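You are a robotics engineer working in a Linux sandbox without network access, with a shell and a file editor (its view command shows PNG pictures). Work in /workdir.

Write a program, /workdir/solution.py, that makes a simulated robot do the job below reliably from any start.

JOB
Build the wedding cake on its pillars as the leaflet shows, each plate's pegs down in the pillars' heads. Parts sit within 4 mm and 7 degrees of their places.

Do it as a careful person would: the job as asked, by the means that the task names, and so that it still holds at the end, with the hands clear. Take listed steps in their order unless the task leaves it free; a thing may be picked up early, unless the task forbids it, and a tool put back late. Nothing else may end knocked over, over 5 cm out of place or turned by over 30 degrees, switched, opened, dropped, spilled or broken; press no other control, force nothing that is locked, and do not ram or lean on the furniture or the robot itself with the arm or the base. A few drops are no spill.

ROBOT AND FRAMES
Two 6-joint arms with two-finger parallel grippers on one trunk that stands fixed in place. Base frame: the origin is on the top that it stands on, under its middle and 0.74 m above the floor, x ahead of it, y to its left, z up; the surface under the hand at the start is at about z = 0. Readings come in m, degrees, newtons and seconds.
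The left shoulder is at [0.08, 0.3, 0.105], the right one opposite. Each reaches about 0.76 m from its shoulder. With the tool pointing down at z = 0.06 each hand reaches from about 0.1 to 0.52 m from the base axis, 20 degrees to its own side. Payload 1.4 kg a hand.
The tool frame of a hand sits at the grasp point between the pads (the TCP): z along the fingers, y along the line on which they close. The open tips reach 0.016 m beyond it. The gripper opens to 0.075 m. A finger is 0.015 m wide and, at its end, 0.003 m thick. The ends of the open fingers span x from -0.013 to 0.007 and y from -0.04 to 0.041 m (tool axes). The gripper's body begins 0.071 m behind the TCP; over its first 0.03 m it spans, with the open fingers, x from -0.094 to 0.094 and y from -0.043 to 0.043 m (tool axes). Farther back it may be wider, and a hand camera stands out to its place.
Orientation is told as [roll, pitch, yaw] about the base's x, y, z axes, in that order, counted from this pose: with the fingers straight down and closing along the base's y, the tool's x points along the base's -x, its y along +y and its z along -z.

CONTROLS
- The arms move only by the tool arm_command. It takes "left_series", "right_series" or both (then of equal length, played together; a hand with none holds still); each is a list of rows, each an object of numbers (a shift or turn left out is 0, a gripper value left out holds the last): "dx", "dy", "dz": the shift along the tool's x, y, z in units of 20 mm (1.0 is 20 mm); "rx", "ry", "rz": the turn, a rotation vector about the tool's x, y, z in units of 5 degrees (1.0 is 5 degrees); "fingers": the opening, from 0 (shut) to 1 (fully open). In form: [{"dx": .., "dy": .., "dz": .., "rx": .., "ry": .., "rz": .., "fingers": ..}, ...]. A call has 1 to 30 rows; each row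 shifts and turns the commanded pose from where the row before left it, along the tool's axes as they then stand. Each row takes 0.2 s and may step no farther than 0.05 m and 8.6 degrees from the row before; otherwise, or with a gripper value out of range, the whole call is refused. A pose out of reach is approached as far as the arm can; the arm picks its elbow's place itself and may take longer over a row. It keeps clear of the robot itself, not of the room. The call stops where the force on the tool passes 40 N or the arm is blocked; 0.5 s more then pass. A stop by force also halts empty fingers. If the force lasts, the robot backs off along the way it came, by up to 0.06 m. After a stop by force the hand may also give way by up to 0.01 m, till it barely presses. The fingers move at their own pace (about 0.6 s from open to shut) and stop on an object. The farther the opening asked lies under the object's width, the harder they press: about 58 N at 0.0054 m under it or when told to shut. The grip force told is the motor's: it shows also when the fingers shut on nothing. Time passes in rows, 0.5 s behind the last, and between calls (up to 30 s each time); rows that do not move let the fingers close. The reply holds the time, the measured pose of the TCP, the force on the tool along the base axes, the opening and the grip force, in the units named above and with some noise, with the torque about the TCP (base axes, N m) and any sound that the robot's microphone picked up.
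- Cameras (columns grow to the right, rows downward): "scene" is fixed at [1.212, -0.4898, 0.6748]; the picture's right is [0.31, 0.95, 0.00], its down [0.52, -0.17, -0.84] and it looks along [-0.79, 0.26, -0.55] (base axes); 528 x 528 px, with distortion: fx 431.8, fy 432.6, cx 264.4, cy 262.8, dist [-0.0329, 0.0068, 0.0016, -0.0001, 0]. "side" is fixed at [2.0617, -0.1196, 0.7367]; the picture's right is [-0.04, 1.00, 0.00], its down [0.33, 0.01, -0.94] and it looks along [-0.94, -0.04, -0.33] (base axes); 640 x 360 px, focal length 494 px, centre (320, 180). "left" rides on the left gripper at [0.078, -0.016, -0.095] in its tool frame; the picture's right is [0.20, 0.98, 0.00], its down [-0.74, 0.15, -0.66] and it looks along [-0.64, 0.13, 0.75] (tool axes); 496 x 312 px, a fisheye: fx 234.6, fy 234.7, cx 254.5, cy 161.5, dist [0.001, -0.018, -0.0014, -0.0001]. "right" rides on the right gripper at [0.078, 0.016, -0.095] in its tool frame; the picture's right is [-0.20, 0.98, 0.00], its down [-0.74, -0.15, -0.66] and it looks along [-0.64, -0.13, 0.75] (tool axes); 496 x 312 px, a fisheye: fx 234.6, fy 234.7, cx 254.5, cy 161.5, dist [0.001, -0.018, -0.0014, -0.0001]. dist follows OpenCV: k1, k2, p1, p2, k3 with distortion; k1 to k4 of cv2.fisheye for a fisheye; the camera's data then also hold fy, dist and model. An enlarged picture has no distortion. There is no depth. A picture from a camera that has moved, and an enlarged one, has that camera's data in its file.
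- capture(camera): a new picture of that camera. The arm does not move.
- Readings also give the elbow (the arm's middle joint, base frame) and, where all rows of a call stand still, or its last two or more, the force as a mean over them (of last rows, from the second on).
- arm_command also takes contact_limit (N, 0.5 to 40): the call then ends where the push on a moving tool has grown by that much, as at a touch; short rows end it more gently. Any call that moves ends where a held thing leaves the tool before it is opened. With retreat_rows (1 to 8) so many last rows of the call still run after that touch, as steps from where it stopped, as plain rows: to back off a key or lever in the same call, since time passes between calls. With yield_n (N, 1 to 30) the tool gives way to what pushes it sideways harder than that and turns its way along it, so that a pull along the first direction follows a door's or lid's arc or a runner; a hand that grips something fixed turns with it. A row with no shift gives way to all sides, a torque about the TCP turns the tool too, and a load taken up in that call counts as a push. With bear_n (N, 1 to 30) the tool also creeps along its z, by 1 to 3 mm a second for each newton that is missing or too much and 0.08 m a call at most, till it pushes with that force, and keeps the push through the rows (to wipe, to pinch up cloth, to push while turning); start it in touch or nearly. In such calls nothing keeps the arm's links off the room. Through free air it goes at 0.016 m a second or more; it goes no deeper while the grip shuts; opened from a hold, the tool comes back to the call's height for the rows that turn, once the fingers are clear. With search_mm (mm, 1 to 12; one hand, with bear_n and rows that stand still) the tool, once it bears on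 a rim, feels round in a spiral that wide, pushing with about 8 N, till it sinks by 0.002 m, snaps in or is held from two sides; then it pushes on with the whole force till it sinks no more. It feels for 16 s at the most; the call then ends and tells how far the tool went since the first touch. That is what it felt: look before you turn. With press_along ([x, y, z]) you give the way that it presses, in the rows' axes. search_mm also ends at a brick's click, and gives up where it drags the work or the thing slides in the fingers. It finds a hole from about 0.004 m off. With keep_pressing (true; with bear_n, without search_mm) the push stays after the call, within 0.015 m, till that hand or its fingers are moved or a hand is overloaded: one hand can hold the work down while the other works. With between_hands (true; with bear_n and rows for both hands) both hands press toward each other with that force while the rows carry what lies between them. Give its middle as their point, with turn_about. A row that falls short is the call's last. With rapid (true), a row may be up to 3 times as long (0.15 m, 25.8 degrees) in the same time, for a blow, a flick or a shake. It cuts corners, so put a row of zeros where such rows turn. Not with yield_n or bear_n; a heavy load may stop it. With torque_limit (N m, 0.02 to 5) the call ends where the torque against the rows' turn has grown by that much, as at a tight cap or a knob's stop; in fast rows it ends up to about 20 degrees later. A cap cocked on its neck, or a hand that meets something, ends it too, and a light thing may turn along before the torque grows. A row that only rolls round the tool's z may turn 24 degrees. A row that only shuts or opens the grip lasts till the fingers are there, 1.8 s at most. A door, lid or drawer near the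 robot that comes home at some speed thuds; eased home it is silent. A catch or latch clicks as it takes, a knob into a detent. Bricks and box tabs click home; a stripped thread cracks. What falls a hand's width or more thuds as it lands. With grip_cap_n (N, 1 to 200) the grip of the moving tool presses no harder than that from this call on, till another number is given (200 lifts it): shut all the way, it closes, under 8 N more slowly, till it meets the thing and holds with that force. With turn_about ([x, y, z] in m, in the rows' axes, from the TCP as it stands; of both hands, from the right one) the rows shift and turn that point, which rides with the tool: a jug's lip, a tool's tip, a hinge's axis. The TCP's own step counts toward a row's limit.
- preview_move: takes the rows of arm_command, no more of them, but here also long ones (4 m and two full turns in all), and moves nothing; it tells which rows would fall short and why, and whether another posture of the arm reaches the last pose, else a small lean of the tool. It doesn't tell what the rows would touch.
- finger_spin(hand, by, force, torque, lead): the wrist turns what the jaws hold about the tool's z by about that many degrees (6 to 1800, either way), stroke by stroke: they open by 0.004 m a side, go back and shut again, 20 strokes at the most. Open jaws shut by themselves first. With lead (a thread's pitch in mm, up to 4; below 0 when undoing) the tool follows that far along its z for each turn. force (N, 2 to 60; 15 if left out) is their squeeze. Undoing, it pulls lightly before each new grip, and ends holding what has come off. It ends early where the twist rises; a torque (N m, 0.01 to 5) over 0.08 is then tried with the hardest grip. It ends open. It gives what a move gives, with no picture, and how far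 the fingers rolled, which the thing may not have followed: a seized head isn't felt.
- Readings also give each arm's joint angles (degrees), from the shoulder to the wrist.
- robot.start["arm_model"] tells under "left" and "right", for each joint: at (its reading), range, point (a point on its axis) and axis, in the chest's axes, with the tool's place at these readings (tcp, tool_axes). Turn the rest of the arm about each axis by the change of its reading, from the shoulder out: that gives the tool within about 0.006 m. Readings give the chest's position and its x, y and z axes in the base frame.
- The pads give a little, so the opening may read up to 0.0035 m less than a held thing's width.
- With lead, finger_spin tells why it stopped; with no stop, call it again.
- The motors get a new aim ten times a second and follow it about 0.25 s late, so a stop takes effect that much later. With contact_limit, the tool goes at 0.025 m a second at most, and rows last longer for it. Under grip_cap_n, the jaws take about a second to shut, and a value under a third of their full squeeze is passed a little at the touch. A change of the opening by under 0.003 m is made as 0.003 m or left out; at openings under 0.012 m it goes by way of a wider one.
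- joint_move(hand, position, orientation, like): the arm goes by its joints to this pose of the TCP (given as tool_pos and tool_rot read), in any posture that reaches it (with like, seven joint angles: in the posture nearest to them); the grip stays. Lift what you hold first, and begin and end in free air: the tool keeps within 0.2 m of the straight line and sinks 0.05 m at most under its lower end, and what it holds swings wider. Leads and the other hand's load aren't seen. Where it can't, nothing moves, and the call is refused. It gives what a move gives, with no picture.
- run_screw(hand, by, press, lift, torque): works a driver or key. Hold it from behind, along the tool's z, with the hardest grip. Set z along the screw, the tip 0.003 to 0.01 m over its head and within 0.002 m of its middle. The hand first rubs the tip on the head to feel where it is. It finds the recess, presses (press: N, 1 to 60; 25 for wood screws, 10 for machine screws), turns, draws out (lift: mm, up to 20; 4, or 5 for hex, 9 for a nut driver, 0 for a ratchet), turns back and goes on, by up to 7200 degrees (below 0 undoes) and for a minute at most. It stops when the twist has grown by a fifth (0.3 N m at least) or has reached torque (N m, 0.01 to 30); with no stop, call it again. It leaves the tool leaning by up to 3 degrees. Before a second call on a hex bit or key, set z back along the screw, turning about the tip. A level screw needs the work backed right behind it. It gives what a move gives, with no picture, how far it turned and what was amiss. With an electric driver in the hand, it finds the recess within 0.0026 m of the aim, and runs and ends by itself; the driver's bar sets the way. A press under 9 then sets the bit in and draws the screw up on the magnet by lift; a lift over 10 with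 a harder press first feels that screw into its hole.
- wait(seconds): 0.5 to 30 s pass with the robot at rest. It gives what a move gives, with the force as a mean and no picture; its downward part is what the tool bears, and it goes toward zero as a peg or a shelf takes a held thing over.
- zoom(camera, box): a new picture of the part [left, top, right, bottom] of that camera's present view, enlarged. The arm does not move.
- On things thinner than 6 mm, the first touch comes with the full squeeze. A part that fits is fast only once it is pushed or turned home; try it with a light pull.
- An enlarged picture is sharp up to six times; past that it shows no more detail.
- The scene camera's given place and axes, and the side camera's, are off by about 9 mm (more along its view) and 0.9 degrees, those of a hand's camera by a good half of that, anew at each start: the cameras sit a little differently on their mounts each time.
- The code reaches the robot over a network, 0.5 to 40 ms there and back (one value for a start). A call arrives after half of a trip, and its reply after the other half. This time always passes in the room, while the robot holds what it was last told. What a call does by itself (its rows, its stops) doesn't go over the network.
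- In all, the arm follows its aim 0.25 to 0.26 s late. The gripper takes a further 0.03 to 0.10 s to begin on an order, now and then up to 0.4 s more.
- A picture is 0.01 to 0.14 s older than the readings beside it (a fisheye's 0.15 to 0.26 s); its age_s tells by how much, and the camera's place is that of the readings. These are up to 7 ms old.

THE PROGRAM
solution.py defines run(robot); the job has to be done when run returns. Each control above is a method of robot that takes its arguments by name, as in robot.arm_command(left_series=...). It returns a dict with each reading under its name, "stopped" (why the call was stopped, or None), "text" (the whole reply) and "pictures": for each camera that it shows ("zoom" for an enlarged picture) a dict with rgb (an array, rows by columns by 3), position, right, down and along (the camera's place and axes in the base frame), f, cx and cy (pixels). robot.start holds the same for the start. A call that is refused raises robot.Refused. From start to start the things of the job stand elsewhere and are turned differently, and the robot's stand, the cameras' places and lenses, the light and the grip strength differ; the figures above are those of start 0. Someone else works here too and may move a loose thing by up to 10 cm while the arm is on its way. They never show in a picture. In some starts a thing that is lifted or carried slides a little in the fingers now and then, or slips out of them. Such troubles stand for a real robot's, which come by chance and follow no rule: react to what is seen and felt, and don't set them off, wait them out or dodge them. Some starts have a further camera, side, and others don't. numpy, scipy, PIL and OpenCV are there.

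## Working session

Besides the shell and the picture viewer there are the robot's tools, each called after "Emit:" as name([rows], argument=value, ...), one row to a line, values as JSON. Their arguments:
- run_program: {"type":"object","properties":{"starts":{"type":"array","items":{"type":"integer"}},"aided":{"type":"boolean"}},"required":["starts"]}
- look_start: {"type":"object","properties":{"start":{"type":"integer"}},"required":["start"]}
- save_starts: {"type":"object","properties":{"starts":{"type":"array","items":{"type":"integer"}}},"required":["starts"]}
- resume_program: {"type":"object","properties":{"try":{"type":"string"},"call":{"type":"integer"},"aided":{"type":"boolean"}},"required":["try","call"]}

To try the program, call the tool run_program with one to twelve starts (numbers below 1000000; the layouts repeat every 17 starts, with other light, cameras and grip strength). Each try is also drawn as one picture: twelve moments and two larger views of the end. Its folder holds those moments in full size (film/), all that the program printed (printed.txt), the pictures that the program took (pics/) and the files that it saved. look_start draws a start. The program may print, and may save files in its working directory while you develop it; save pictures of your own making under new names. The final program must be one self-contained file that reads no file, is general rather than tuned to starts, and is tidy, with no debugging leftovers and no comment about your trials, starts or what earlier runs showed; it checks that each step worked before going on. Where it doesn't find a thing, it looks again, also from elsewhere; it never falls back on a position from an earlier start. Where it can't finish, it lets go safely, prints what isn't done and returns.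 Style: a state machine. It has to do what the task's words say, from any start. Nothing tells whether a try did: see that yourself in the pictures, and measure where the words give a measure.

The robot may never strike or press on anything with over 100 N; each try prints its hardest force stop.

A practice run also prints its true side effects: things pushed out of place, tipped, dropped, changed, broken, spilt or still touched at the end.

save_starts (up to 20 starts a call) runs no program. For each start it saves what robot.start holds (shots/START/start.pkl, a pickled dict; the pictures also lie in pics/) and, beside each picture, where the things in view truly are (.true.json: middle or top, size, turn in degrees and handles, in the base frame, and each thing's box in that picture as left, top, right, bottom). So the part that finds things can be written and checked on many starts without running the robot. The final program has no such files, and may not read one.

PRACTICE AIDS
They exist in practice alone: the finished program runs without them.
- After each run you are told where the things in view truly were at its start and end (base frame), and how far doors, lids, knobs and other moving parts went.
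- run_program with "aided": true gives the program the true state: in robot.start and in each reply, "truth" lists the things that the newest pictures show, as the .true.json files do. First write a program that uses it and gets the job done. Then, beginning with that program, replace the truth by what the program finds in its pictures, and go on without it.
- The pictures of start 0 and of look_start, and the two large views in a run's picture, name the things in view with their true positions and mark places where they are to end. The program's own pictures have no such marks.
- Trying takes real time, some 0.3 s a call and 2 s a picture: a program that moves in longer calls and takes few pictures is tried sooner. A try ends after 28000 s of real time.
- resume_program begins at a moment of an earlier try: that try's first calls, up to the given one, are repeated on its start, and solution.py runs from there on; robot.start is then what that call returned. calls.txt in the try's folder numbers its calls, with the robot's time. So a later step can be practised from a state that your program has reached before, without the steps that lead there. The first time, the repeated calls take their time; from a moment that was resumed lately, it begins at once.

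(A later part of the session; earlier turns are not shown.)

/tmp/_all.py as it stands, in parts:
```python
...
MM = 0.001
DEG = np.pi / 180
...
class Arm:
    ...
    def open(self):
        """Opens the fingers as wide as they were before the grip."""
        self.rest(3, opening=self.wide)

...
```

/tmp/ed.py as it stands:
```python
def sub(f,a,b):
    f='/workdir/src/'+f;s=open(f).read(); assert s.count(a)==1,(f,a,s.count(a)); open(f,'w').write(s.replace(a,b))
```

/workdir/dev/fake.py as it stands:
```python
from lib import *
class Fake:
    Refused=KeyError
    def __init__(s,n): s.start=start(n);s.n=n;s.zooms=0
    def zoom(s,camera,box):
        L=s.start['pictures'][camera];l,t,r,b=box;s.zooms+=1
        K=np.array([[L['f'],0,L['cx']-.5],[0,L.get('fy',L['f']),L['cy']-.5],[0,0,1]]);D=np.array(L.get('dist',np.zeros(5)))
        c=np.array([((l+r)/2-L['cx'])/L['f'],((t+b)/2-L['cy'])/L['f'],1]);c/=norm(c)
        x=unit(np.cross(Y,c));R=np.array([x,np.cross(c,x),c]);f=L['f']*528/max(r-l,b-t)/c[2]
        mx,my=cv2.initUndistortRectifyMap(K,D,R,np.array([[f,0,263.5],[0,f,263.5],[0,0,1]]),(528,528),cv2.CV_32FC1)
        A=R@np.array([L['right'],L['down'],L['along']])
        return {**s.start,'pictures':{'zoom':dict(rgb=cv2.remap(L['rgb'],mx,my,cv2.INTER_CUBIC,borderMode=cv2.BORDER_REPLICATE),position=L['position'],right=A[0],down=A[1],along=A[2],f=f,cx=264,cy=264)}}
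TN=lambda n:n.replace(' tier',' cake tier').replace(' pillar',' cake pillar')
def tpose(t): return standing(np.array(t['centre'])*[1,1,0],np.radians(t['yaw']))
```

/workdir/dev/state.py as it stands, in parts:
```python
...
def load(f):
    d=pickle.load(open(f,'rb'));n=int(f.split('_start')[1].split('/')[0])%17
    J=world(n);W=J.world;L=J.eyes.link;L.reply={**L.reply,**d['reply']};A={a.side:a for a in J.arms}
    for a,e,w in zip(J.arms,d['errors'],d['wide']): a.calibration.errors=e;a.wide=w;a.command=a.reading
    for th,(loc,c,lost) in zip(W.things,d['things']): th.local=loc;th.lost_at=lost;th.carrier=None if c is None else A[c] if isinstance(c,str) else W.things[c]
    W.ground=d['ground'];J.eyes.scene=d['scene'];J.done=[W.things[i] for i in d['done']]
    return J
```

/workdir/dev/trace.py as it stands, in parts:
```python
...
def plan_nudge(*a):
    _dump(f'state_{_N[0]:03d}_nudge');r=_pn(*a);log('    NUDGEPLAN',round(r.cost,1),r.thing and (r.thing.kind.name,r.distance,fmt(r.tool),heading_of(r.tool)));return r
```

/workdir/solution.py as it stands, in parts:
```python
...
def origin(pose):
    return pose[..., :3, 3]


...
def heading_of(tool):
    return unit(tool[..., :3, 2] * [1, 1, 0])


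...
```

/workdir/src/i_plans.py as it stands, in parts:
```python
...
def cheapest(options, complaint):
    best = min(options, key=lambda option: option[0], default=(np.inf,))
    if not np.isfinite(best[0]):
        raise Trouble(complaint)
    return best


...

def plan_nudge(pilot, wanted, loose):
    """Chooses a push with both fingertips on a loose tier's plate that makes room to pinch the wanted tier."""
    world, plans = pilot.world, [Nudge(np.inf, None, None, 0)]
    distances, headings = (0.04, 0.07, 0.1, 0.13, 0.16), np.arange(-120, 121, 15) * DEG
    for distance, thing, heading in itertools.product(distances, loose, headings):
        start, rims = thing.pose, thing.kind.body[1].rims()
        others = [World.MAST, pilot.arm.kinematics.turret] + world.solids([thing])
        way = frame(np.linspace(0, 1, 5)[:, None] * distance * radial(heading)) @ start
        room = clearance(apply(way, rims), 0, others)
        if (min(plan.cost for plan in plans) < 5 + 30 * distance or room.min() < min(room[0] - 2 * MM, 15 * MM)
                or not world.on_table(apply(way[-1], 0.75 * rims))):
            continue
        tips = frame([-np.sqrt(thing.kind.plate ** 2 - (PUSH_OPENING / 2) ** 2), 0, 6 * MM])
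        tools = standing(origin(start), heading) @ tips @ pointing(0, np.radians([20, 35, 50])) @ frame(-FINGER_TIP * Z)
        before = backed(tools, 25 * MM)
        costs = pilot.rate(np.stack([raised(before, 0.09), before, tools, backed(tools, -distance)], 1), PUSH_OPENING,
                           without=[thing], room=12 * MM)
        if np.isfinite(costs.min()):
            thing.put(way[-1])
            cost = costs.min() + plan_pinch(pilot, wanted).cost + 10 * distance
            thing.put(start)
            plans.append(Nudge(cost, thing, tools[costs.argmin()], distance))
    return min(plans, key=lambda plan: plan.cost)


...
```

```bash
cd /workdir; cat src/j_job.py; cat dev/t40.py
```

```text
# ---------------------------------------------------------------- the job

State = enum.Enum("State", "BEGIN SURVEY CALIBRATE CHOOSE PICK CLEAR_WAY NUDGE PINCH HAND_OVER SEAT CHECK FACE_FRONT "
                           "INSPECT RECOVER SEEK LOOSEN RETAKE STOW SET_DOWN GIVE_UP END")

SETBACKS = Trouble, ValueError, cv2.error       # the last two: a picture or a pose that the sums cannot use


class Job:
    """The state machine. Each state is the method of its name, which returns the next state."""

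    PATIENCE = 10       # troubles in one step before the job is given up
    FUMBLES = 4         # troubles with one grip before the thing is put down and taken anew
    NUDGES = 4          # pushes on tiers in one step

    def __init__(self, robot):
        link = Link(robot)
        self.arms = [Arm(link, "right"), Arm(link, "left")]
        self.eyes = Eyes(link, self.arms)
        self.world = World(self.eyes)
        self.pilots = [Pilot(self.world, *self.arms), Pilot(self.world, *self.arms[::-1])]
        self.giver, self.taker = self.pilots
        bottom, middle, top = self.world.tiers
        self.steps = [Step(POSY, bottom, BOTTOM.sockets[3]),
                      *[Step(TALL, bottom, socket) for socket in BOTTOM.sockets[:3]],
                      Step(MIDDLE, bottom, (BOTTOM.height + TALL.height - MIDDLE.depth) * Z),
                      *[Step(SHORT, middle, socket) for socket in MIDDLE.sockets],
                      Step(TOP, middle, (MIDDLE.height + SHORT.height - TOP.depth) * Z),
                      Step(HEART, top, TOP.sockets[0])]
        self.done = []                      # the thing that each finished step has set
        self.calibrated = []
        self.pilot = self.thing = self.plan = None      # who works on what, and how
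        self.missed = None                  # a thing that a hand's camera did not find in its place
        self.troubles = self.fumbles = self.nudges = 0

    @property
    def step(self):
        """The first step that is not done, or else the last."""
        return self.steps[min(len(self.done), len(self.steps) - 1)]

    def run(self):
        state = State.BEGIN
        while state is not State.END:
            for pilot in self.pilots:
                pilot.whim = 0.3 * max(self.troubles - 1, 0)
            try:
                state = getattr(self, state.name.lower())()
            except SETBACKS as trouble:
                print(f"Trouble in {state.name}: {trouble}.")
                self.troubles += 1
                self.fumbles += 1
                state = State.RECOVER if self.troubles <= self.PATIENCE else State.GIVE_UP

    # ---- finding everything

    def begin(self):
        """Lifts both hands out of the view and levels the scene camera on the tiers."""
        for pilot in self.pilots:
            if origin(pilot.arm.pose)[2] < 0.16:
                pilot.arm.shift(raised(pilot.arm.pose, 60 * MM) @ turn(Y, -10 * DEG), 20 * MM)
            pilot.park()
        sightings = {tier: self.world.find(tier)[1] for tier in self.world.tiers}
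        sightings = {tier: found for tier, found in sightings.items() if found.sure(0.6)}
        if sightings:
            poses = self.world.level_scene_camera(list(sightings.values()))
            self.locate(self.world.leaflet)
            for tier, pose in zip(sightings, poses):
                self.world.stand(tier, pose)
        return State.SURVEY

    def park(self):
        for pilot in self.pilots:
            pilot.park()

    def viewpoints(self, point):
        """Brings one hand's camera after the other to places from which it sees a point; yields its arm."""
        for pilot in self.pilots:
            self.park()
            for q in [] if pilot.has_tier() else pilot.lookouts(point, 2):
                pilot.travel(q)
                pilot.arm.rest()
                yield pilot.arm
        self.park()

    def searches(self, thing):
        """Ever wider searches for a thing on the table, at last with the hands' cameras."""
        places = World.AREA if thing.lost_at is None else [thing.lost_at * [1, 1, 0]]
        if thing.local is not None:
            yield self.world.measure(thing, None, 6 * MM, FIRM)
            places = [origin(thing.pose)]
        yield self.world.find(thing)
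        for place in places:
            for arm in self.viewpoints(place + thing.kind.middle):
                yield self.world.find(thing, arm, place + thing.kind.middle)

    def locate(self, thing):
        for view, found in self.searches(thing):
            if found.sure(0.52) and found.merit > 0.25:
                self.world.stand(thing, grounded(view, found.pose))
                self.park()
                return
        raise Trouble(f"the {thing.kind.name} is not to be seen")

    def survey(self):
        """Parks the hands and finds anew whatever is not in its place."""
        self.park()
        doubtful = self.world.doubtful()
        for thing in self.world.standing:
            if thing in doubtful or thing is self.missed:
                self.locate(thing)
        self.missed = None
        return State.CALIBRATE if len(self.calibrated) < len(self.pilots) else State.CHOOSE

    def calibrate(self):
        """Looks at the bottom tier and at the fingers from many postures of one arm."""
        pilot, bottom = self.pilots[len(self.calibrated)], self.world.tiers[0]
        arm, tier_views, finger_views = pilot.arm, 0, 0
        arm.calibration, before = Calibration(arm.kinematics), bottom.pose
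        for q in pilot.lookouts(bottom.middle + 25 * MM * Z, 8):
            pilot.travel(q, FULL_OPENING)
            arm.rest()
            view, found = self.world.measure(bottom, arm, (30 if tier_views else 70) * MM, [0.1] * 3 + [0.02] * 3)
            if found.sure(0.6):
                arm.calibration.add(view, found, bottom.pose)
                tier_views += 1
            if finger_views < 3:
                view = self.eyes.look(arm, origin(arm.pose), 55 * MM)
                view.solids = []
                found = fit(view, finger_edges(arm.opening), arm.pose, [0.01] * 3 + [0.004] * 3, (24, 16, 10, 6, 3, 2))
                if found.sure(0.6):
                    arm.calibration.add(view, found)
                    finger_views += 1
        pilot.park()
        self.locate(bottom)
        off, askew = apart(before, bottom.pose)
        if off > 4 * MM or askew > 2 * DEG:
            raise Trouble("the bottom tier was moved during the calibration")
        if tier_views < 6 or not finger_views:
            raise Trouble(f"the {arm.side} hand's camera showed too little for a calibration")
        self.calibrated.append(pilot)
        return State.SURVEY

    def choose(self):
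        """Picks the state that carries the present step on from where it stands."""
        if any(thing.lost for thing in self.world.things):
            return State.SEEK
        if len(self.done) == len(self.steps):
            return State.INSPECT if self.faces_front() else State.FACE_FRONT
        if any(pilot.load() for pilot in self.pilots):
            if self.fumbles >= self.FUMBLES:
                return State.STOW if self.fumbles == self.FUMBLES and self.thing in self.world.parts else State.SET_DOWN
            return State.HAND_OVER if self.giver.has_tier() else State.SEAT
        if isinstance(self.step.kind, Part):
            return State.PICK
        self.thing = next(tier for tier in self.world.tiers if tier.kind is self.step.kind)
        return State.RETAKE if self.thing.carrier or toppled(self.thing.pose) else State.CLEAR_WAY

    def watch(self):
        """Makes sure that nothing was moved while the hand was on its way."""
        for thing in self.world.doubtful():
            view, found = self.world.find(thing)
            if found.merit > 0.55 and apart(grounded(view, found.pose), thing.pose)[0] > 10 * MM:
                raise Trouble(f"the {thing.kind.name} has been moved")

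    def sight(self, thing, arm, span=10 * MM, focus=None):
        """Moves a thing, with all that it stands on, to where the hand's camera sees it."""
        arm.rest()
        root = thing.root
        stands, loose = root.carrier is None and root in self.world.standing, root in self.world.parts
        view, found = self.world.measure(thing, arm, span, FALLEN if loose else UPRIGHT, focus=focus)
        moved = found.pose @ inv(thing.pose) @ root.pose
        if not found.sure() or stands and not toppled(moved) and not -16 * MM < origin(moved)[2] < 10 * MM:
            self.missed = root if stands else None
            raise Trouble(f"the {thing.kind.name} is not where it was")
        if loose:
            self.world.settle(root, moved, view)
        else:
            root.put(moved, root.carrier)
        return view

    def sight_held(self, thing, arm):
        view, found = self.world.measure_held(thing, arm)
        if not arm.holds() or not found.sure():
            raise Trouble(f"the {thing.kind.name} is not to be seen in the fingers")
        thing.put(found.pose, arm)
        return view

    def check_pegs(self, view, tier):
        """Plans anew where a held tier's pegs prove to be turned otherwise than was thought."""
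        pose = self.world.by_pegs(view, tier, tier.pose)
        if apart(pose, tier.pose)[1] > 30 * DEG:
            tier.put(alike(pose, self.world.tiers[0].pose, tier.kind.symmetry), tier.carrier)
            raise Trouble(f"the {tier.kind.name}'s pegs are not where they were thought to be")

    # ---- taking a thing up

    def grasp(self, arm, thing, hold, spin=0.0):
        arm.rest(6, opening=0, grip_cap_n=hold.force)
        if not arm.holds(hold.width):
            if isinstance(thing.kind, Part) and self.troubles > 1 and thing not in self.done:
                thing.lose()
            raise Trouble(f"the fingers did not close on the {thing.kind.name}")
        thing.put(thing.pose @ turn(Z, spin), arm)
        self.fumbles = 0

    def reach_for(self, pick):
        """Brings the open fingers round a small part, guided by the hand's camera."""
        _, self.pilot, self.thing, hold, spin, grip = pick
        arm, part, grip = self.pilot.arm, self.thing, turn(Z, spin) @ grip
        self.pilot.go(raised(part.pose @ grip, 70 * MM), hold.opening)
        self.watch()
        for height, span in ((70 * MM, 20 * MM), (38 * MM, 8 * MM)):
            arm.approach([raised(part.pose @ grip, height)])
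            self.sight(part.carrier or part, arm, span, (part.middle, 75 * MM))
        arm.approach(raised(part.pose @ grip, np.array([30, 12, 0]) * MM))
        return part.pose @ grip

    def pick(self):
        """Draws a small part out of its block, or lifts it from where it fell."""
        free = [part for part in self.world.parts if part.kind is self.step.kind and part not in self.done]
        pick = plan_pick(self.pilots, self.step, free)
        arm, tool = pick.pilot.arm, self.reach_for(pick)
        self.grasp(arm, pick.thing, pick.hold, pick.spin)
        arm.shift(raised(tool, 30 * MM), 6 * MM)
        arm.shift(raised(tool, 70 * MM))
        arm.rest()
        self.sight_held(pick.thing, arm)
        return State.SEAT

    def come_down(self, tier, tool, back, opening):
        """Brings the fingers down to the table before a tier; gives the tool's pose, corrected by sight."""
        arm, offset = self.pilot.arm, frame(-origin(tier.pose)) @ tool
        self.pilot.go(raised(backed(tool, back), 90 * MM), opening)
        self.watch()
        for height, span in ((90 * MM, 20 * MM), (30 * MM, 10 * MM)):
            arm.approach([raised(backed(tool, back), height)])
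            self.sight(tier, arm, span)
            tool = frame(np.maximum(origin(tier.pose), [-np.inf, -np.inf, -4 * MM])) @ offset
        arm.approach(raised(backed(tool, back), np.array([12, 5]) * MM))
        return tool

    def clear_way(self):
        """Finds the flattest pinch on the next tier, after pushing a tier aside where that helps."""
        self.pilot = self.giver
        plans = [plan_pinch(self.pilot, self.thing)]
        if plans[0].cost > 7.5 and self.nudges < self.NUDGES:
            loose = [tier for tier in self.world.tiers[1:] if tier.carrier is None]
            plans.append(plan_nudge(self.pilot, self.thing, loose))
        self.plan = cheapest(plans, f"the {self.thing.kind.name}'s plate cannot be reached")
        return State.PINCH if isinstance(self.plan, Pinch) else State.NUDGE

    def nudge(self):
        """Pushes a tier along the table by its plate."""
        arm, (_, tier, tool, distance) = self.pilot.arm, self.plan
        self.nudges += 1
        end = backed(self.come_down(tier, tool, 25 * MM, PUSH_OPENING), -distance)
        self.missed = tier
        arm.approach(backed(end, np.array([distance + 15 * MM, distance / 2, 0])))
        tier.put(frame(distance * heading_of(end)) @ tier.pose)
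        arm.shift(backed(end, 25 * MM))
        arm.shift(raised(backed(end, 25 * MM), 90 * MM))
        return State.SURVEY

    def pinch(self):
        """Pinches a tier's plate on the table and lifts it level."""
        arm, tier, plan = self.pilot.arm, self.thing, self.plan
        tool = self.come_down(tier, plan.tool, 22 * MM, pinch_opening(np.arcsin(-plan.tool[2, 2])))
        if lowest(tier.pose, tier.kind.pegs) < -7.5 * MM and self.nudges < self.NUDGES:
            arm.shift(raised(arm.pose, 90 * MM))
            return State.LOOSEN
        arm.land(backed(tool, -3 * MM))
        arm.rest(3, opening=0, grip_cap_n=tier.kind.hold.force)
        if not 2.5 * MM < arm.opening < 12 * MM:
            raise Trouble(f"the fingers did not close on the {tier.kind.name}'s plate")
        way = lifting(tool, plan.ahead, plan.rise, np.linspace(0, 1, 25)[1:])
        tier.carrier, tier.local = arm, inv(way[-1]) @ frame(origin(way[-1]) - origin(tool)) @ tier.pose
        self.fumbles = 0
        arm.play([arm.reading_for(pose) for pose in way])
        self.sight_lifted(tier, arm)
        return State.HAND_OVER

    def sight_lifted(self, tier, arm):
        """Finds how a tier has come to lie in the fingers, and from its pegs how it is turned."""
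        arm.rest()
        tool, pose = arm.pose, tier.pose @ frame(tier.kind.hold.height * Z)
        between = frame(-tool[:3, 1] * ((origin(pose) - origin(tool)) @ tool[:3, 1])) @ tier.pose
        view, found = self.world.measure(tier, arm, 15 * MM, LOOSE, between @ turn(Z, np.arange(-24, 25, 6) * DEG))
        if not found.sure():
            raise Trouble(f"the {tier.kind.name} is not to be seen in the fingers")
        pose = self.world.by_pegs(view, tier, found.pose)
        tier.put(alike(pose, self.world.tiers[0].pose, tier.kind.symmetry), arm)

    def take_by_rim(self, pilot, tier, grip):
        """Slides the fingers over the rim of a tier's plate that is off the table, and shuts them."""
        arm = pilot.arm
        pilot.go(tier.pose @ grip @ frame(-55 * MM * Z), tier.kind.hold.opening)
        for back, span in ((55 * MM, 25 * MM), (24 * MM, 8 * MM)):
            arm.approach([tier.pose @ grip @ frame(-back * Z)])
            self.check_pegs(self.sight(tier, arm, span), tier)
        arm.approach(tier.pose @ grip @ frame(np.outer([-10 * MM, 0], Z)))
        self.grasp(arm, tier, tier.kind.hold)
        self.pilot = pilot

    def hand_over(self):
        """Passes the tier to the other arm, which can hold it level above the cake."""
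        arm, tier = self.giver.arm, self.thing
        place, grip = plan_handover(self.giver, self.taker, self.step, tier)
        self.giver.go(place @ inv(tier.local))
        arm.rest()
        self.check_pegs(self.sight_held(tier, arm), tier)
        sag = origin(arm.command)[2] - origin(arm.reading)[2]
        self.take_by_rim(self.taker, tier, grip)
        self.taker.arm.line(raised(self.taker.arm.command, sag), 5 * MM)
        arm.relax()
        arm.rest(3, opening=tier.kind.hold.opening + 8 * MM)
        arm.shift(arm.pose @ frame(-Tier.clear_off * Z))
        self.giver.park()
        return State.SEAT

    # ---- setting a thing in its place

    def line_up(self, carrier, seat):
        """Holds the thing just above its seat, by what the hand's camera shows of both.
        A small part's pointed peg finds its own way in, so its last tries may be less exact."""
        arm, thing = self.pilot.arm, self.thing
        allowances = [1.5] * 6 if isinstance(thing.kind, Tier) else [1.5, 1.5, 1.5, 2, 2.5, 3]
        for gap, allowed in zip(np.array([25, 5, 5, 5, 5, 5]) * MM, allowances):
            arm.approach([carrier.pose @ raised(seat, thing.kind.depth + gap) @ inv(thing.local)])
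            self.sight(carrier, arm, gap + 2 * MM)
            self.sight_held(thing, arm)
            off, askew = apart(carrier.pose @ raised(seat, thing.kind.depth + 5 * MM), thing.pose)
            if off < allowed * MM and askew < allowed * DEG:
                return
        raise Trouble(f"the {thing.kind.name} cannot be lined up over its seat")

    def insert(self, carrier, seat):
        """Carries the held thing over a seat, lines it up, lets it down and lets go."""
        arm, thing, depth = self.pilot.arm, self.thing, self.thing.kind.depth
        self.pilot.go(carrier.pose @ raised(seat, depth + 40 * MM) @ inv(thing.local))
        self.line_up(carrier, seat)
        tool, tier = carrier.pose @ seat @ inv(thing.local), isinstance(thing.kind, Tier)
        short = 1 * MM if tier else stop_short(inv(thing.local), arm.wide)
        arm.lower(raised(tool, np.linspace(depth, short, 2 + int(depth / (8 * MM)))))
        arm.relax(in_place=tier)
        thing.put(carrier.pose @ seat, carrier)
        arm.open()
        arm.shift(arm.pose @ frame(-thing.kind.clear_off * Z))
        if not tier:
            arm.shift(raised(arm.pose, 30 * MM))

    def seat(self):
        """Sets the held thing in its place on the cake."""
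        cost, seat = best_seat(self.pilot, self.step, self.thing, inv(self.thing.local), self.pilot.arm.wide)
        if not np.isfinite(cost):
            self.fumbles = self.fumbles + 1 if self.pilot.has_tier() else self.FUMBLES - 1
            raise Trouble(f"the {self.thing.kind.name}'s seat cannot be reached with this grip")
        self.insert(self.step.carrier, self.centred(seat) if self.pilot.has_tier() else seat)
        return State.CHECK

    def centred(self, seat):
        """Uses the play of a tier's pegs to bring it nearer to the axis of the whole cake. The aim lies
        a little beyond that, as the hand's camera sees the tier below somewhat too near."""
        below = self.step.carrier.local if self.step.carrier.carrier else np.eye(4)
        astray = np.clip(origin(below) * [1, 1, 0], -2 * MM, 2 * MM) @ below[:3, :3]
        return frame(0.8 * MM * heading_of(seat @ inv(self.thing.local)) - 0.7 * astray) @ seat

    def sits(self, thing, arm):
        """Whether a camera shows the thing in its place on its carrier; gives the pose seen, or None."""
        with thing.detached() as carrier:
            below = self.world.measure(carrier, arm, 10 * MM, UPRIGHT)[1]
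        place = below.pose @ thing.local
        view, found = self.world.measure(thing, arm, 4 * MM, SEATED, place)
        middle, wanted = (origin(pose @ frame(thing.kind.middle)) for pose in (found.pose, place))
        aside = norm(np.cross(middle - wanted, unit(middle - origin(view.pose))))
        askew = apart(found.pose, place)[1] if isinstance(thing.kind, Tier) else lean_of(inv(place) @ found.pose)
        if below.sure() and found.sure() and aside < 3 * MM and askew < 5 * DEG:
            return inv(below.pose) @ found.pose

    def confirm(self, thing, arm):
        """Looks at a seated thing, and from elsewhere if need be; one that is not in its place counts as lost."""
        for camera in itertools.chain([arm], self.viewpoints(thing.middle)):
            local = self.sits(thing, camera)
            if local is not None:
                return local
        thing.lose()
        raise Trouble(f"the {thing.kind.name} does not sit in its place")

    def check(self):
        """Makes sure that the step has worked."""
        thing = self.thing
        self.pilot.arm.rest()
        local = self.confirm(thing, self.pilot.arm)
        if isinstance(thing.kind, Tier):
            thing.local = alike(local, np.eye(4), thing.kind.symmetry)
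        self.done.append(thing)
        self.troubles = self.nudges = 0
        return State.SURVEY

    def faces_front(self):
        return abs(wrap(yaw_of(self.done[-1].local), HEART.symmetry)) < 3 * DEG

    def face_front(self):
        """Turns the heart in its socket towards the front, by shutting the fingers on it."""
        pick = plan_turn(self.pilots, self.done[-1])
        arm, heart, top = pick.pilot.arm, pick.thing, pick.thing.carrier
        self.reach_for(pick)
        self.grasp(arm, heart, pick.hold, pick.spin)
        heart.put(heart.pose, top)
        arm.open()
        arm.shift(raised(arm.pose, 60 * MM))
        self.done.pop()
        return State.CHECK

    def inspect(self):
        """Looks the finished cake over once the hands are clear."""
        heart = self.done.pop()
        self.confirm(heart, None)
        self.done.append(heart)
        self.park()
        print("The cake is built.")
        return State.END

    # ---- troubles

    def clear_hands(self):
        """Notes what has left the fingers and takes the hands into free air."""
        for pilot in self.pilots:
            for thing in [] if pilot.arm.holds() else pilot.load():
                thing.lose()
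        for pilot in sorted(self.pilots, key=lambda pilot: len(pilot.load())):
            pilot.withdraw(25 * MM if isinstance(self.step.kind, Tier) else 0)

    def recover(self):
        """Clears the hands and gives up the places of things that may have been disturbed."""
        self.clear_hands()
        loose = [part for part in self.world.parts if part.carrier is None and not part.lost]
        for thing in self.world.group(self.world.tiers[0])[1:] + loose:
            if thing not in self.done:
                thing.lose()
        return State.SURVEY

    def leads(self, part):
        """Places where a fallen part may be: where it was lost, where the scene camera shows its like, and round."""
        around = [part.lost_at * [1, 1, 0] + shift for shift in sorted(lattice(0.2, 0.2, X, Y), key=norm)]
        around = [place for place in around if self.world.on_table(place[None], 0.1)]
        yield self.world.below(part.lost_at)
        for place in around:
            found = self.world.hunt(part, None, place)[1]
            if found.merit > 0.45:
                yield origin(found.pose)
        yield from around

    def seek(self):
        """Looks for a thing that has left the fingers or is not in its seat."""
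        thing, step = next(thing for thing in self.world.things if thing.lost), self.step
        if isinstance(thing.kind, Tier):
            seat = step.carrier.pose @ frame(step.seat)
            found = self.world.measure(thing, None, 25 * MM, LOOSE, seat @ turn(Z, np.arange(-60, 60, 6) * DEG))[1]
            if found.sure(0.55) and apart(found.pose, seat)[0] < 35 * MM:
                thing.put(alike(found.pose, seat, thing.kind.likeness), step.carrier)
            else:
                self.locate(thing)
            return State.SURVEY
        for place in self.leads(thing):
            view, found = best_of(self.world.hunt(thing, arm, place) for arm in self.viewpoints(place))
            if found.merit > 0.55:
                self.world.settle(thing, found.pose, view)
                return State.SURVEY
        print(f"The {thing.kind.name} is not to be found.")
        return State.GIVE_UP

    def loosen(self):
        """Pushes a fallen tier that lies too low for a fingertip to get under its plate, and looks for it anew."""
        tier = self.thing
        self.world.stand(tier, tier.pose)
        self.plan = cheapest([plan_nudge(self.pilot, tier, [tier])], f"the {tier.kind.name} cannot be pushed loose")
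        self.nudge()
        tier.lose()
        return State.SURVEY

    def retake(self):
        """Lifts a tier that has come to rest askew on its pillars, or has fallen over."""
        tier, lift = self.thing, lift_of(self.thing)
        _, pilot, grip, sloped = plan_retake(self.giver, self.taker, self.step, tier)
        self.take_by_rim(pilot, tier, sloped)
        tier.local = inv(grip)
        pilot.arm.approach(raised(pilot.arm.pose, np.array([0.3, 1]) * lift))
        self.sight_lifted(tier, pilot.arm)
        return State.CHOOSE

    def stow(self):
        """Puts a small part back into a block, from which it can be taken with a better grip."""
        cost, step, seat = plan_stow(self.pilot, self.thing)
        if not np.isfinite(cost):
            return State.SET_DOWN
        self.insert(step.carrier, seat)
        return State.SURVEY

    def set_down(self):
        """Lays what a hand holds on a free part of the table."""
        self.fumbles = 0
        for pilot in self.pilots:
            for thing in pilot.load():
                arm, (touch, leave) = pilot.arm, plan_set_down(pilot, thing)
                pilot.go(raised(touch, 60 * MM))
                arm.approach(raised(touch, np.array([30, 8]) * MM))
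                arm.shift(touch, 3 * MM)
                thing.lose()
                arm.relax()
                arm.open()
                arm.shift(leave, 4 * MM)
                arm.shift(backed(leave, 25 * MM * isinstance(thing.kind, Tier)), 5 * MM)
                arm.shift(raised(arm.pose, 60 * MM))
        return State.SURVEY

    def give_up(self):
        """Lets go safely and tells what is not done."""
        for action in (self.clear_hands, self.set_down, self.park):
            with contextlib.suppress(*SETBACKS):
                action()
        left = [step.kind.name for step in self.steps[len(self.done):]] or ["turning the heart topper to the front"]
        print("Not done: " + ", ".join(left) + ".")
        return State.END


def run(robot):
    Job(robot).run()
from state import *
import glob
J=load(sorted(glob.glob('/workdir/runs/037_start1017/state_*_nudge.pkl'))[0]); w=J.world; t=w.tiers[1]; p=J.giver
print(t.pose.round(3)); rims=t.kind.body[1].rims()
others=[World.MAST,p.arm.kinematics.turret]+w.solids([t])
for h in np.arange(-120,121,15):
    way=frame(np.linspace(0,1,5)[:,None]*0.04*radial(h*DEG))@t.pose
    room=clearance(apply(way,rims),0,others)
    tips=frame([-np.sqrt(t.kind.plate**2-(PUSH_OPENING/2)**2),0,6*MM])
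    tools=standing(origin(t.pose),h*DEG)@tips@pointing(0,np.radians([20,35,50]))@frame(-FINGER_TIP*Z)
    before=backed(tools,25*MM)
    costs=p.rate(np.stack([raised(before,0.09),before,tools,backed(tools,-0.04)],1),PUSH_OPENING,without=[t],room=12*MM)
    print(h,room.round(3),w.on_table(apply(way[-1],0.75*rims)),costs.round(1))
```

```bash
cd /workdir; python3 - <<'E'
exec(open('/tmp/ed.py').read())
sub('i_plans.py','''def plan_nudge(pilot, wanted, loose):''','''def plan_nudge(pilot, wanted, loose, distances=(0.04, 0.07, 0.1, 0.13, 0.16)):''')
sub('i_plans.py','''    distances, headings = (0.04, 0.07, 0.1, 0.13, 0.16), np.arange(-120, 121, 15) * DEG
    for distance, thing, heading in itertools.product(distances, loose, headings):''','''    for distance, thing, heading in itertools.product(distances, loose, np.arange(-120, 121, 15) * DEG):''')
sub('j_job.py','''        self.plan = cheapest([plan_nudge(self.pilot, tier, [tier])], f"the {tier.kind.name} cannot be pushed loose")''','''        push = plan_nudge(self.pilot, tier, [tier], [10 * MM])
        self.plan = cheapest([push], f"the {tier.kind.name} cannot be pushed loose")''')
E
cat dev/state.py; cat dev/mk.sh; sed -n 100,120p dev/trace.py; grep -n "def on_table" -A12 src/g_world.py
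```

```text
from t15 import *
def load(f):
    d=pickle.load(open(f,'rb'));n=int(f.split('_start')[1].split('/')[0])%17
    J=world(n);W=J.world;L=J.eyes.link;L.reply={**L.reply,**d['reply']};A={a.side:a for a in J.arms}
    for a,e,w in zip(J.arms,d['errors'],d['wide']): a.calibration.errors=e;a.wide=w;a.command=a.reading
    for th,(loc,c,lost) in zip(W.things,d['things']): th.local=loc;th.lost_at=lost;th.carrier=None if c is None else A[c] if isinstance(c,str) else W.things[c]
    W.ground=d['ground'];J.eyes.scene=d['scene'];J.done=[W.things[i] for i in d['done']]
    return J
#!/bin/bash
cd /workdir; cat src/[a-z]_*.py dev/devhooks.py $(for f in "$@"; do echo dev/$f.py; done) > solution.py; python3 -m py_compile solution.py
_psd=plan_set_down
def plan_set_down(*a):
    _dump(f'state_{_N[0]:03d}_setdown');r=_psd(*a);log('    SETDOWN',fmt(r[0]));return r
_pp2=plan_pick
def plan_pick(*a):
    if a[1].kind is HEART: _dump(f'state_{_N[0]:03d}_pick')
    return _pp2(*a)
_pn=plan_nudge
def plan_nudge(*a):
    _dump(f'state_{_N[0]:03d}_nudge');r=_pn(*a);log('    NUDGEPLAN',round(r.cost,1),r.thing and (r.thing.kind.name,r.distance,fmt(r.tool),heading_of(r.tool)));return r
136:    def on_table(self, points, margin=0.0):
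137-        hull = ConvexHull(self.ground).equations
138-        return (points[..., :2] @ hull[:, :2].T + hull[:, 2]).max((-1, -2)) < margin
139-
140-    def below(self, point):
141-        """Where something that falls from a point would strike first."""
142-        column = np.linspace(point, point * [1, 1, 0], 40)
143-        return column[(clearance(column[:, None], 0, [self.TABLE] + self.solids()) < 10 * MM).argmax()]
144-
145-    def shape(self, thing):
146-        """The edges of a thing with all that stands on it."""
147-        def members(member, local):
148-            above = [members(other, local @ other.local) for other in self.things if other.carrier is member]
```

```bash
cd /workdir; cat src/[a-z]_*.py > solution.py; python3 -m py_compile solution.py; awk 'length>120' solution.py | wc -l; cat > dev/t41.py <<'E'
from state import *
import glob,time
J=load(sorted(glob.glob('/workdir/runs/037_start1017/state_*_nudge.pkl'))[0]); w=J.world; t=w.tiers[1]; p=J.giver
for d in (0.01,0.02):
    t0=time.time();r=plan_nudge(p,t,[t],[d]);print(d,r.cost,None if r.tool is None else (origin(r.tool).round(3),heading_of(r.tool).round(2)),time.time()-t0)
E
cd dev; head -20 t15.py; timeout 300 python3 t41.py
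```

```text
0
from fake import *
import time
QUICK=os.environ.get('Q')
def setq(L,arm,q):
    T=arm.kinematics.forward(q);L.reply={**L.reply,arm.side+'_tool_pos':origin(T),arm.side+'_tool_rot':Rotation.from_matrix((T@turn(Y,-np.pi))[:3,:3]).as_euler('xyz',degrees=True)};arm.command=arm.reading
def world(n,seed=None):
    J=Job(Fake(n));L=J.eyes.link;arms=J.arms;W=J.world;t=truth(n)
    for th in W.things[:6]: W.stand(th,tpose(t[TN(th.kind.name)][0]))
    if seed is not None:
        rng=np.random.default_rng(seed);th=W.things[1+rng.integers(5)];P=th.pose
        while 1:
            th.put(frame(rng.uniform(.04,.1)*radial(np.array(rng.uniform(0,7))))@P@turn(Z,rng.uniform(-.3,.3)))
            b=th.solids()[-1];pts=b.rims() if b.round else apply(b.pose,(grid([-1,-.5,0,.5,1],[-1,0,1],[-1,1]).T*b.half))
            if clearance(pts,0,W.solids(W.group(th))+[World.MAST,post(.07,0,1,np.array([.06,-.3,0]))])>.005 and (pts[:,0]+pts[:,1]).max()<.49: break
        print('moved',th.kind.name,diff(th.pose,P))
    for a in arms: setq(L,a,Pilot.PARKED)
    return J
def hd(T): return np.degrees(np.arctan2(T[1,2],T[0,2])).round()
def sim(n,seed=None):
    J=world(n,seed);L=J.eyes.link;arms=J.arms;W=J.world;P=J.pilots;t0=time.time();o=[]
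0.01 6.790054504728943 (array([ 0.507, -0.28 ,  0.021]), array([ 0.97,  0.26, -0.  ])) 4.701118230819702
0.02 6.908870490737984 (array([ 0.507, -0.28 ,  0.021]), array([ 0.97,  0.26, -0.  ])) 5.769811630249023
```

```bash
cd /workdir; cp solution.py final_v3.py.txt; rm -rf src_ctx13; cp -r src src_ctx13; grep -nE "truth|open\(|pickle|import " solution.py; wc -l solution.py
```

```text
8:import contextlib
9:import enum
10:import itertools
11:from collections import namedtuple
13:import cv2
14:import numpy as np
15:from scipy.ndimage import gaussian_filter1d
16:from scipy.optimize import least_squares
17:from scipy.sparse.csgraph import dijkstra
18:from scipy.spatial import ConvexHull
19:from scipy.spatial.distance import cdist
20:from scipy.spatial.transform import Rotation
982:    def open(self):
1426:            arm.open()
2059:        arm.open()
2122:        arm.open()
2224:                arm.open()
2241 solution.py
```

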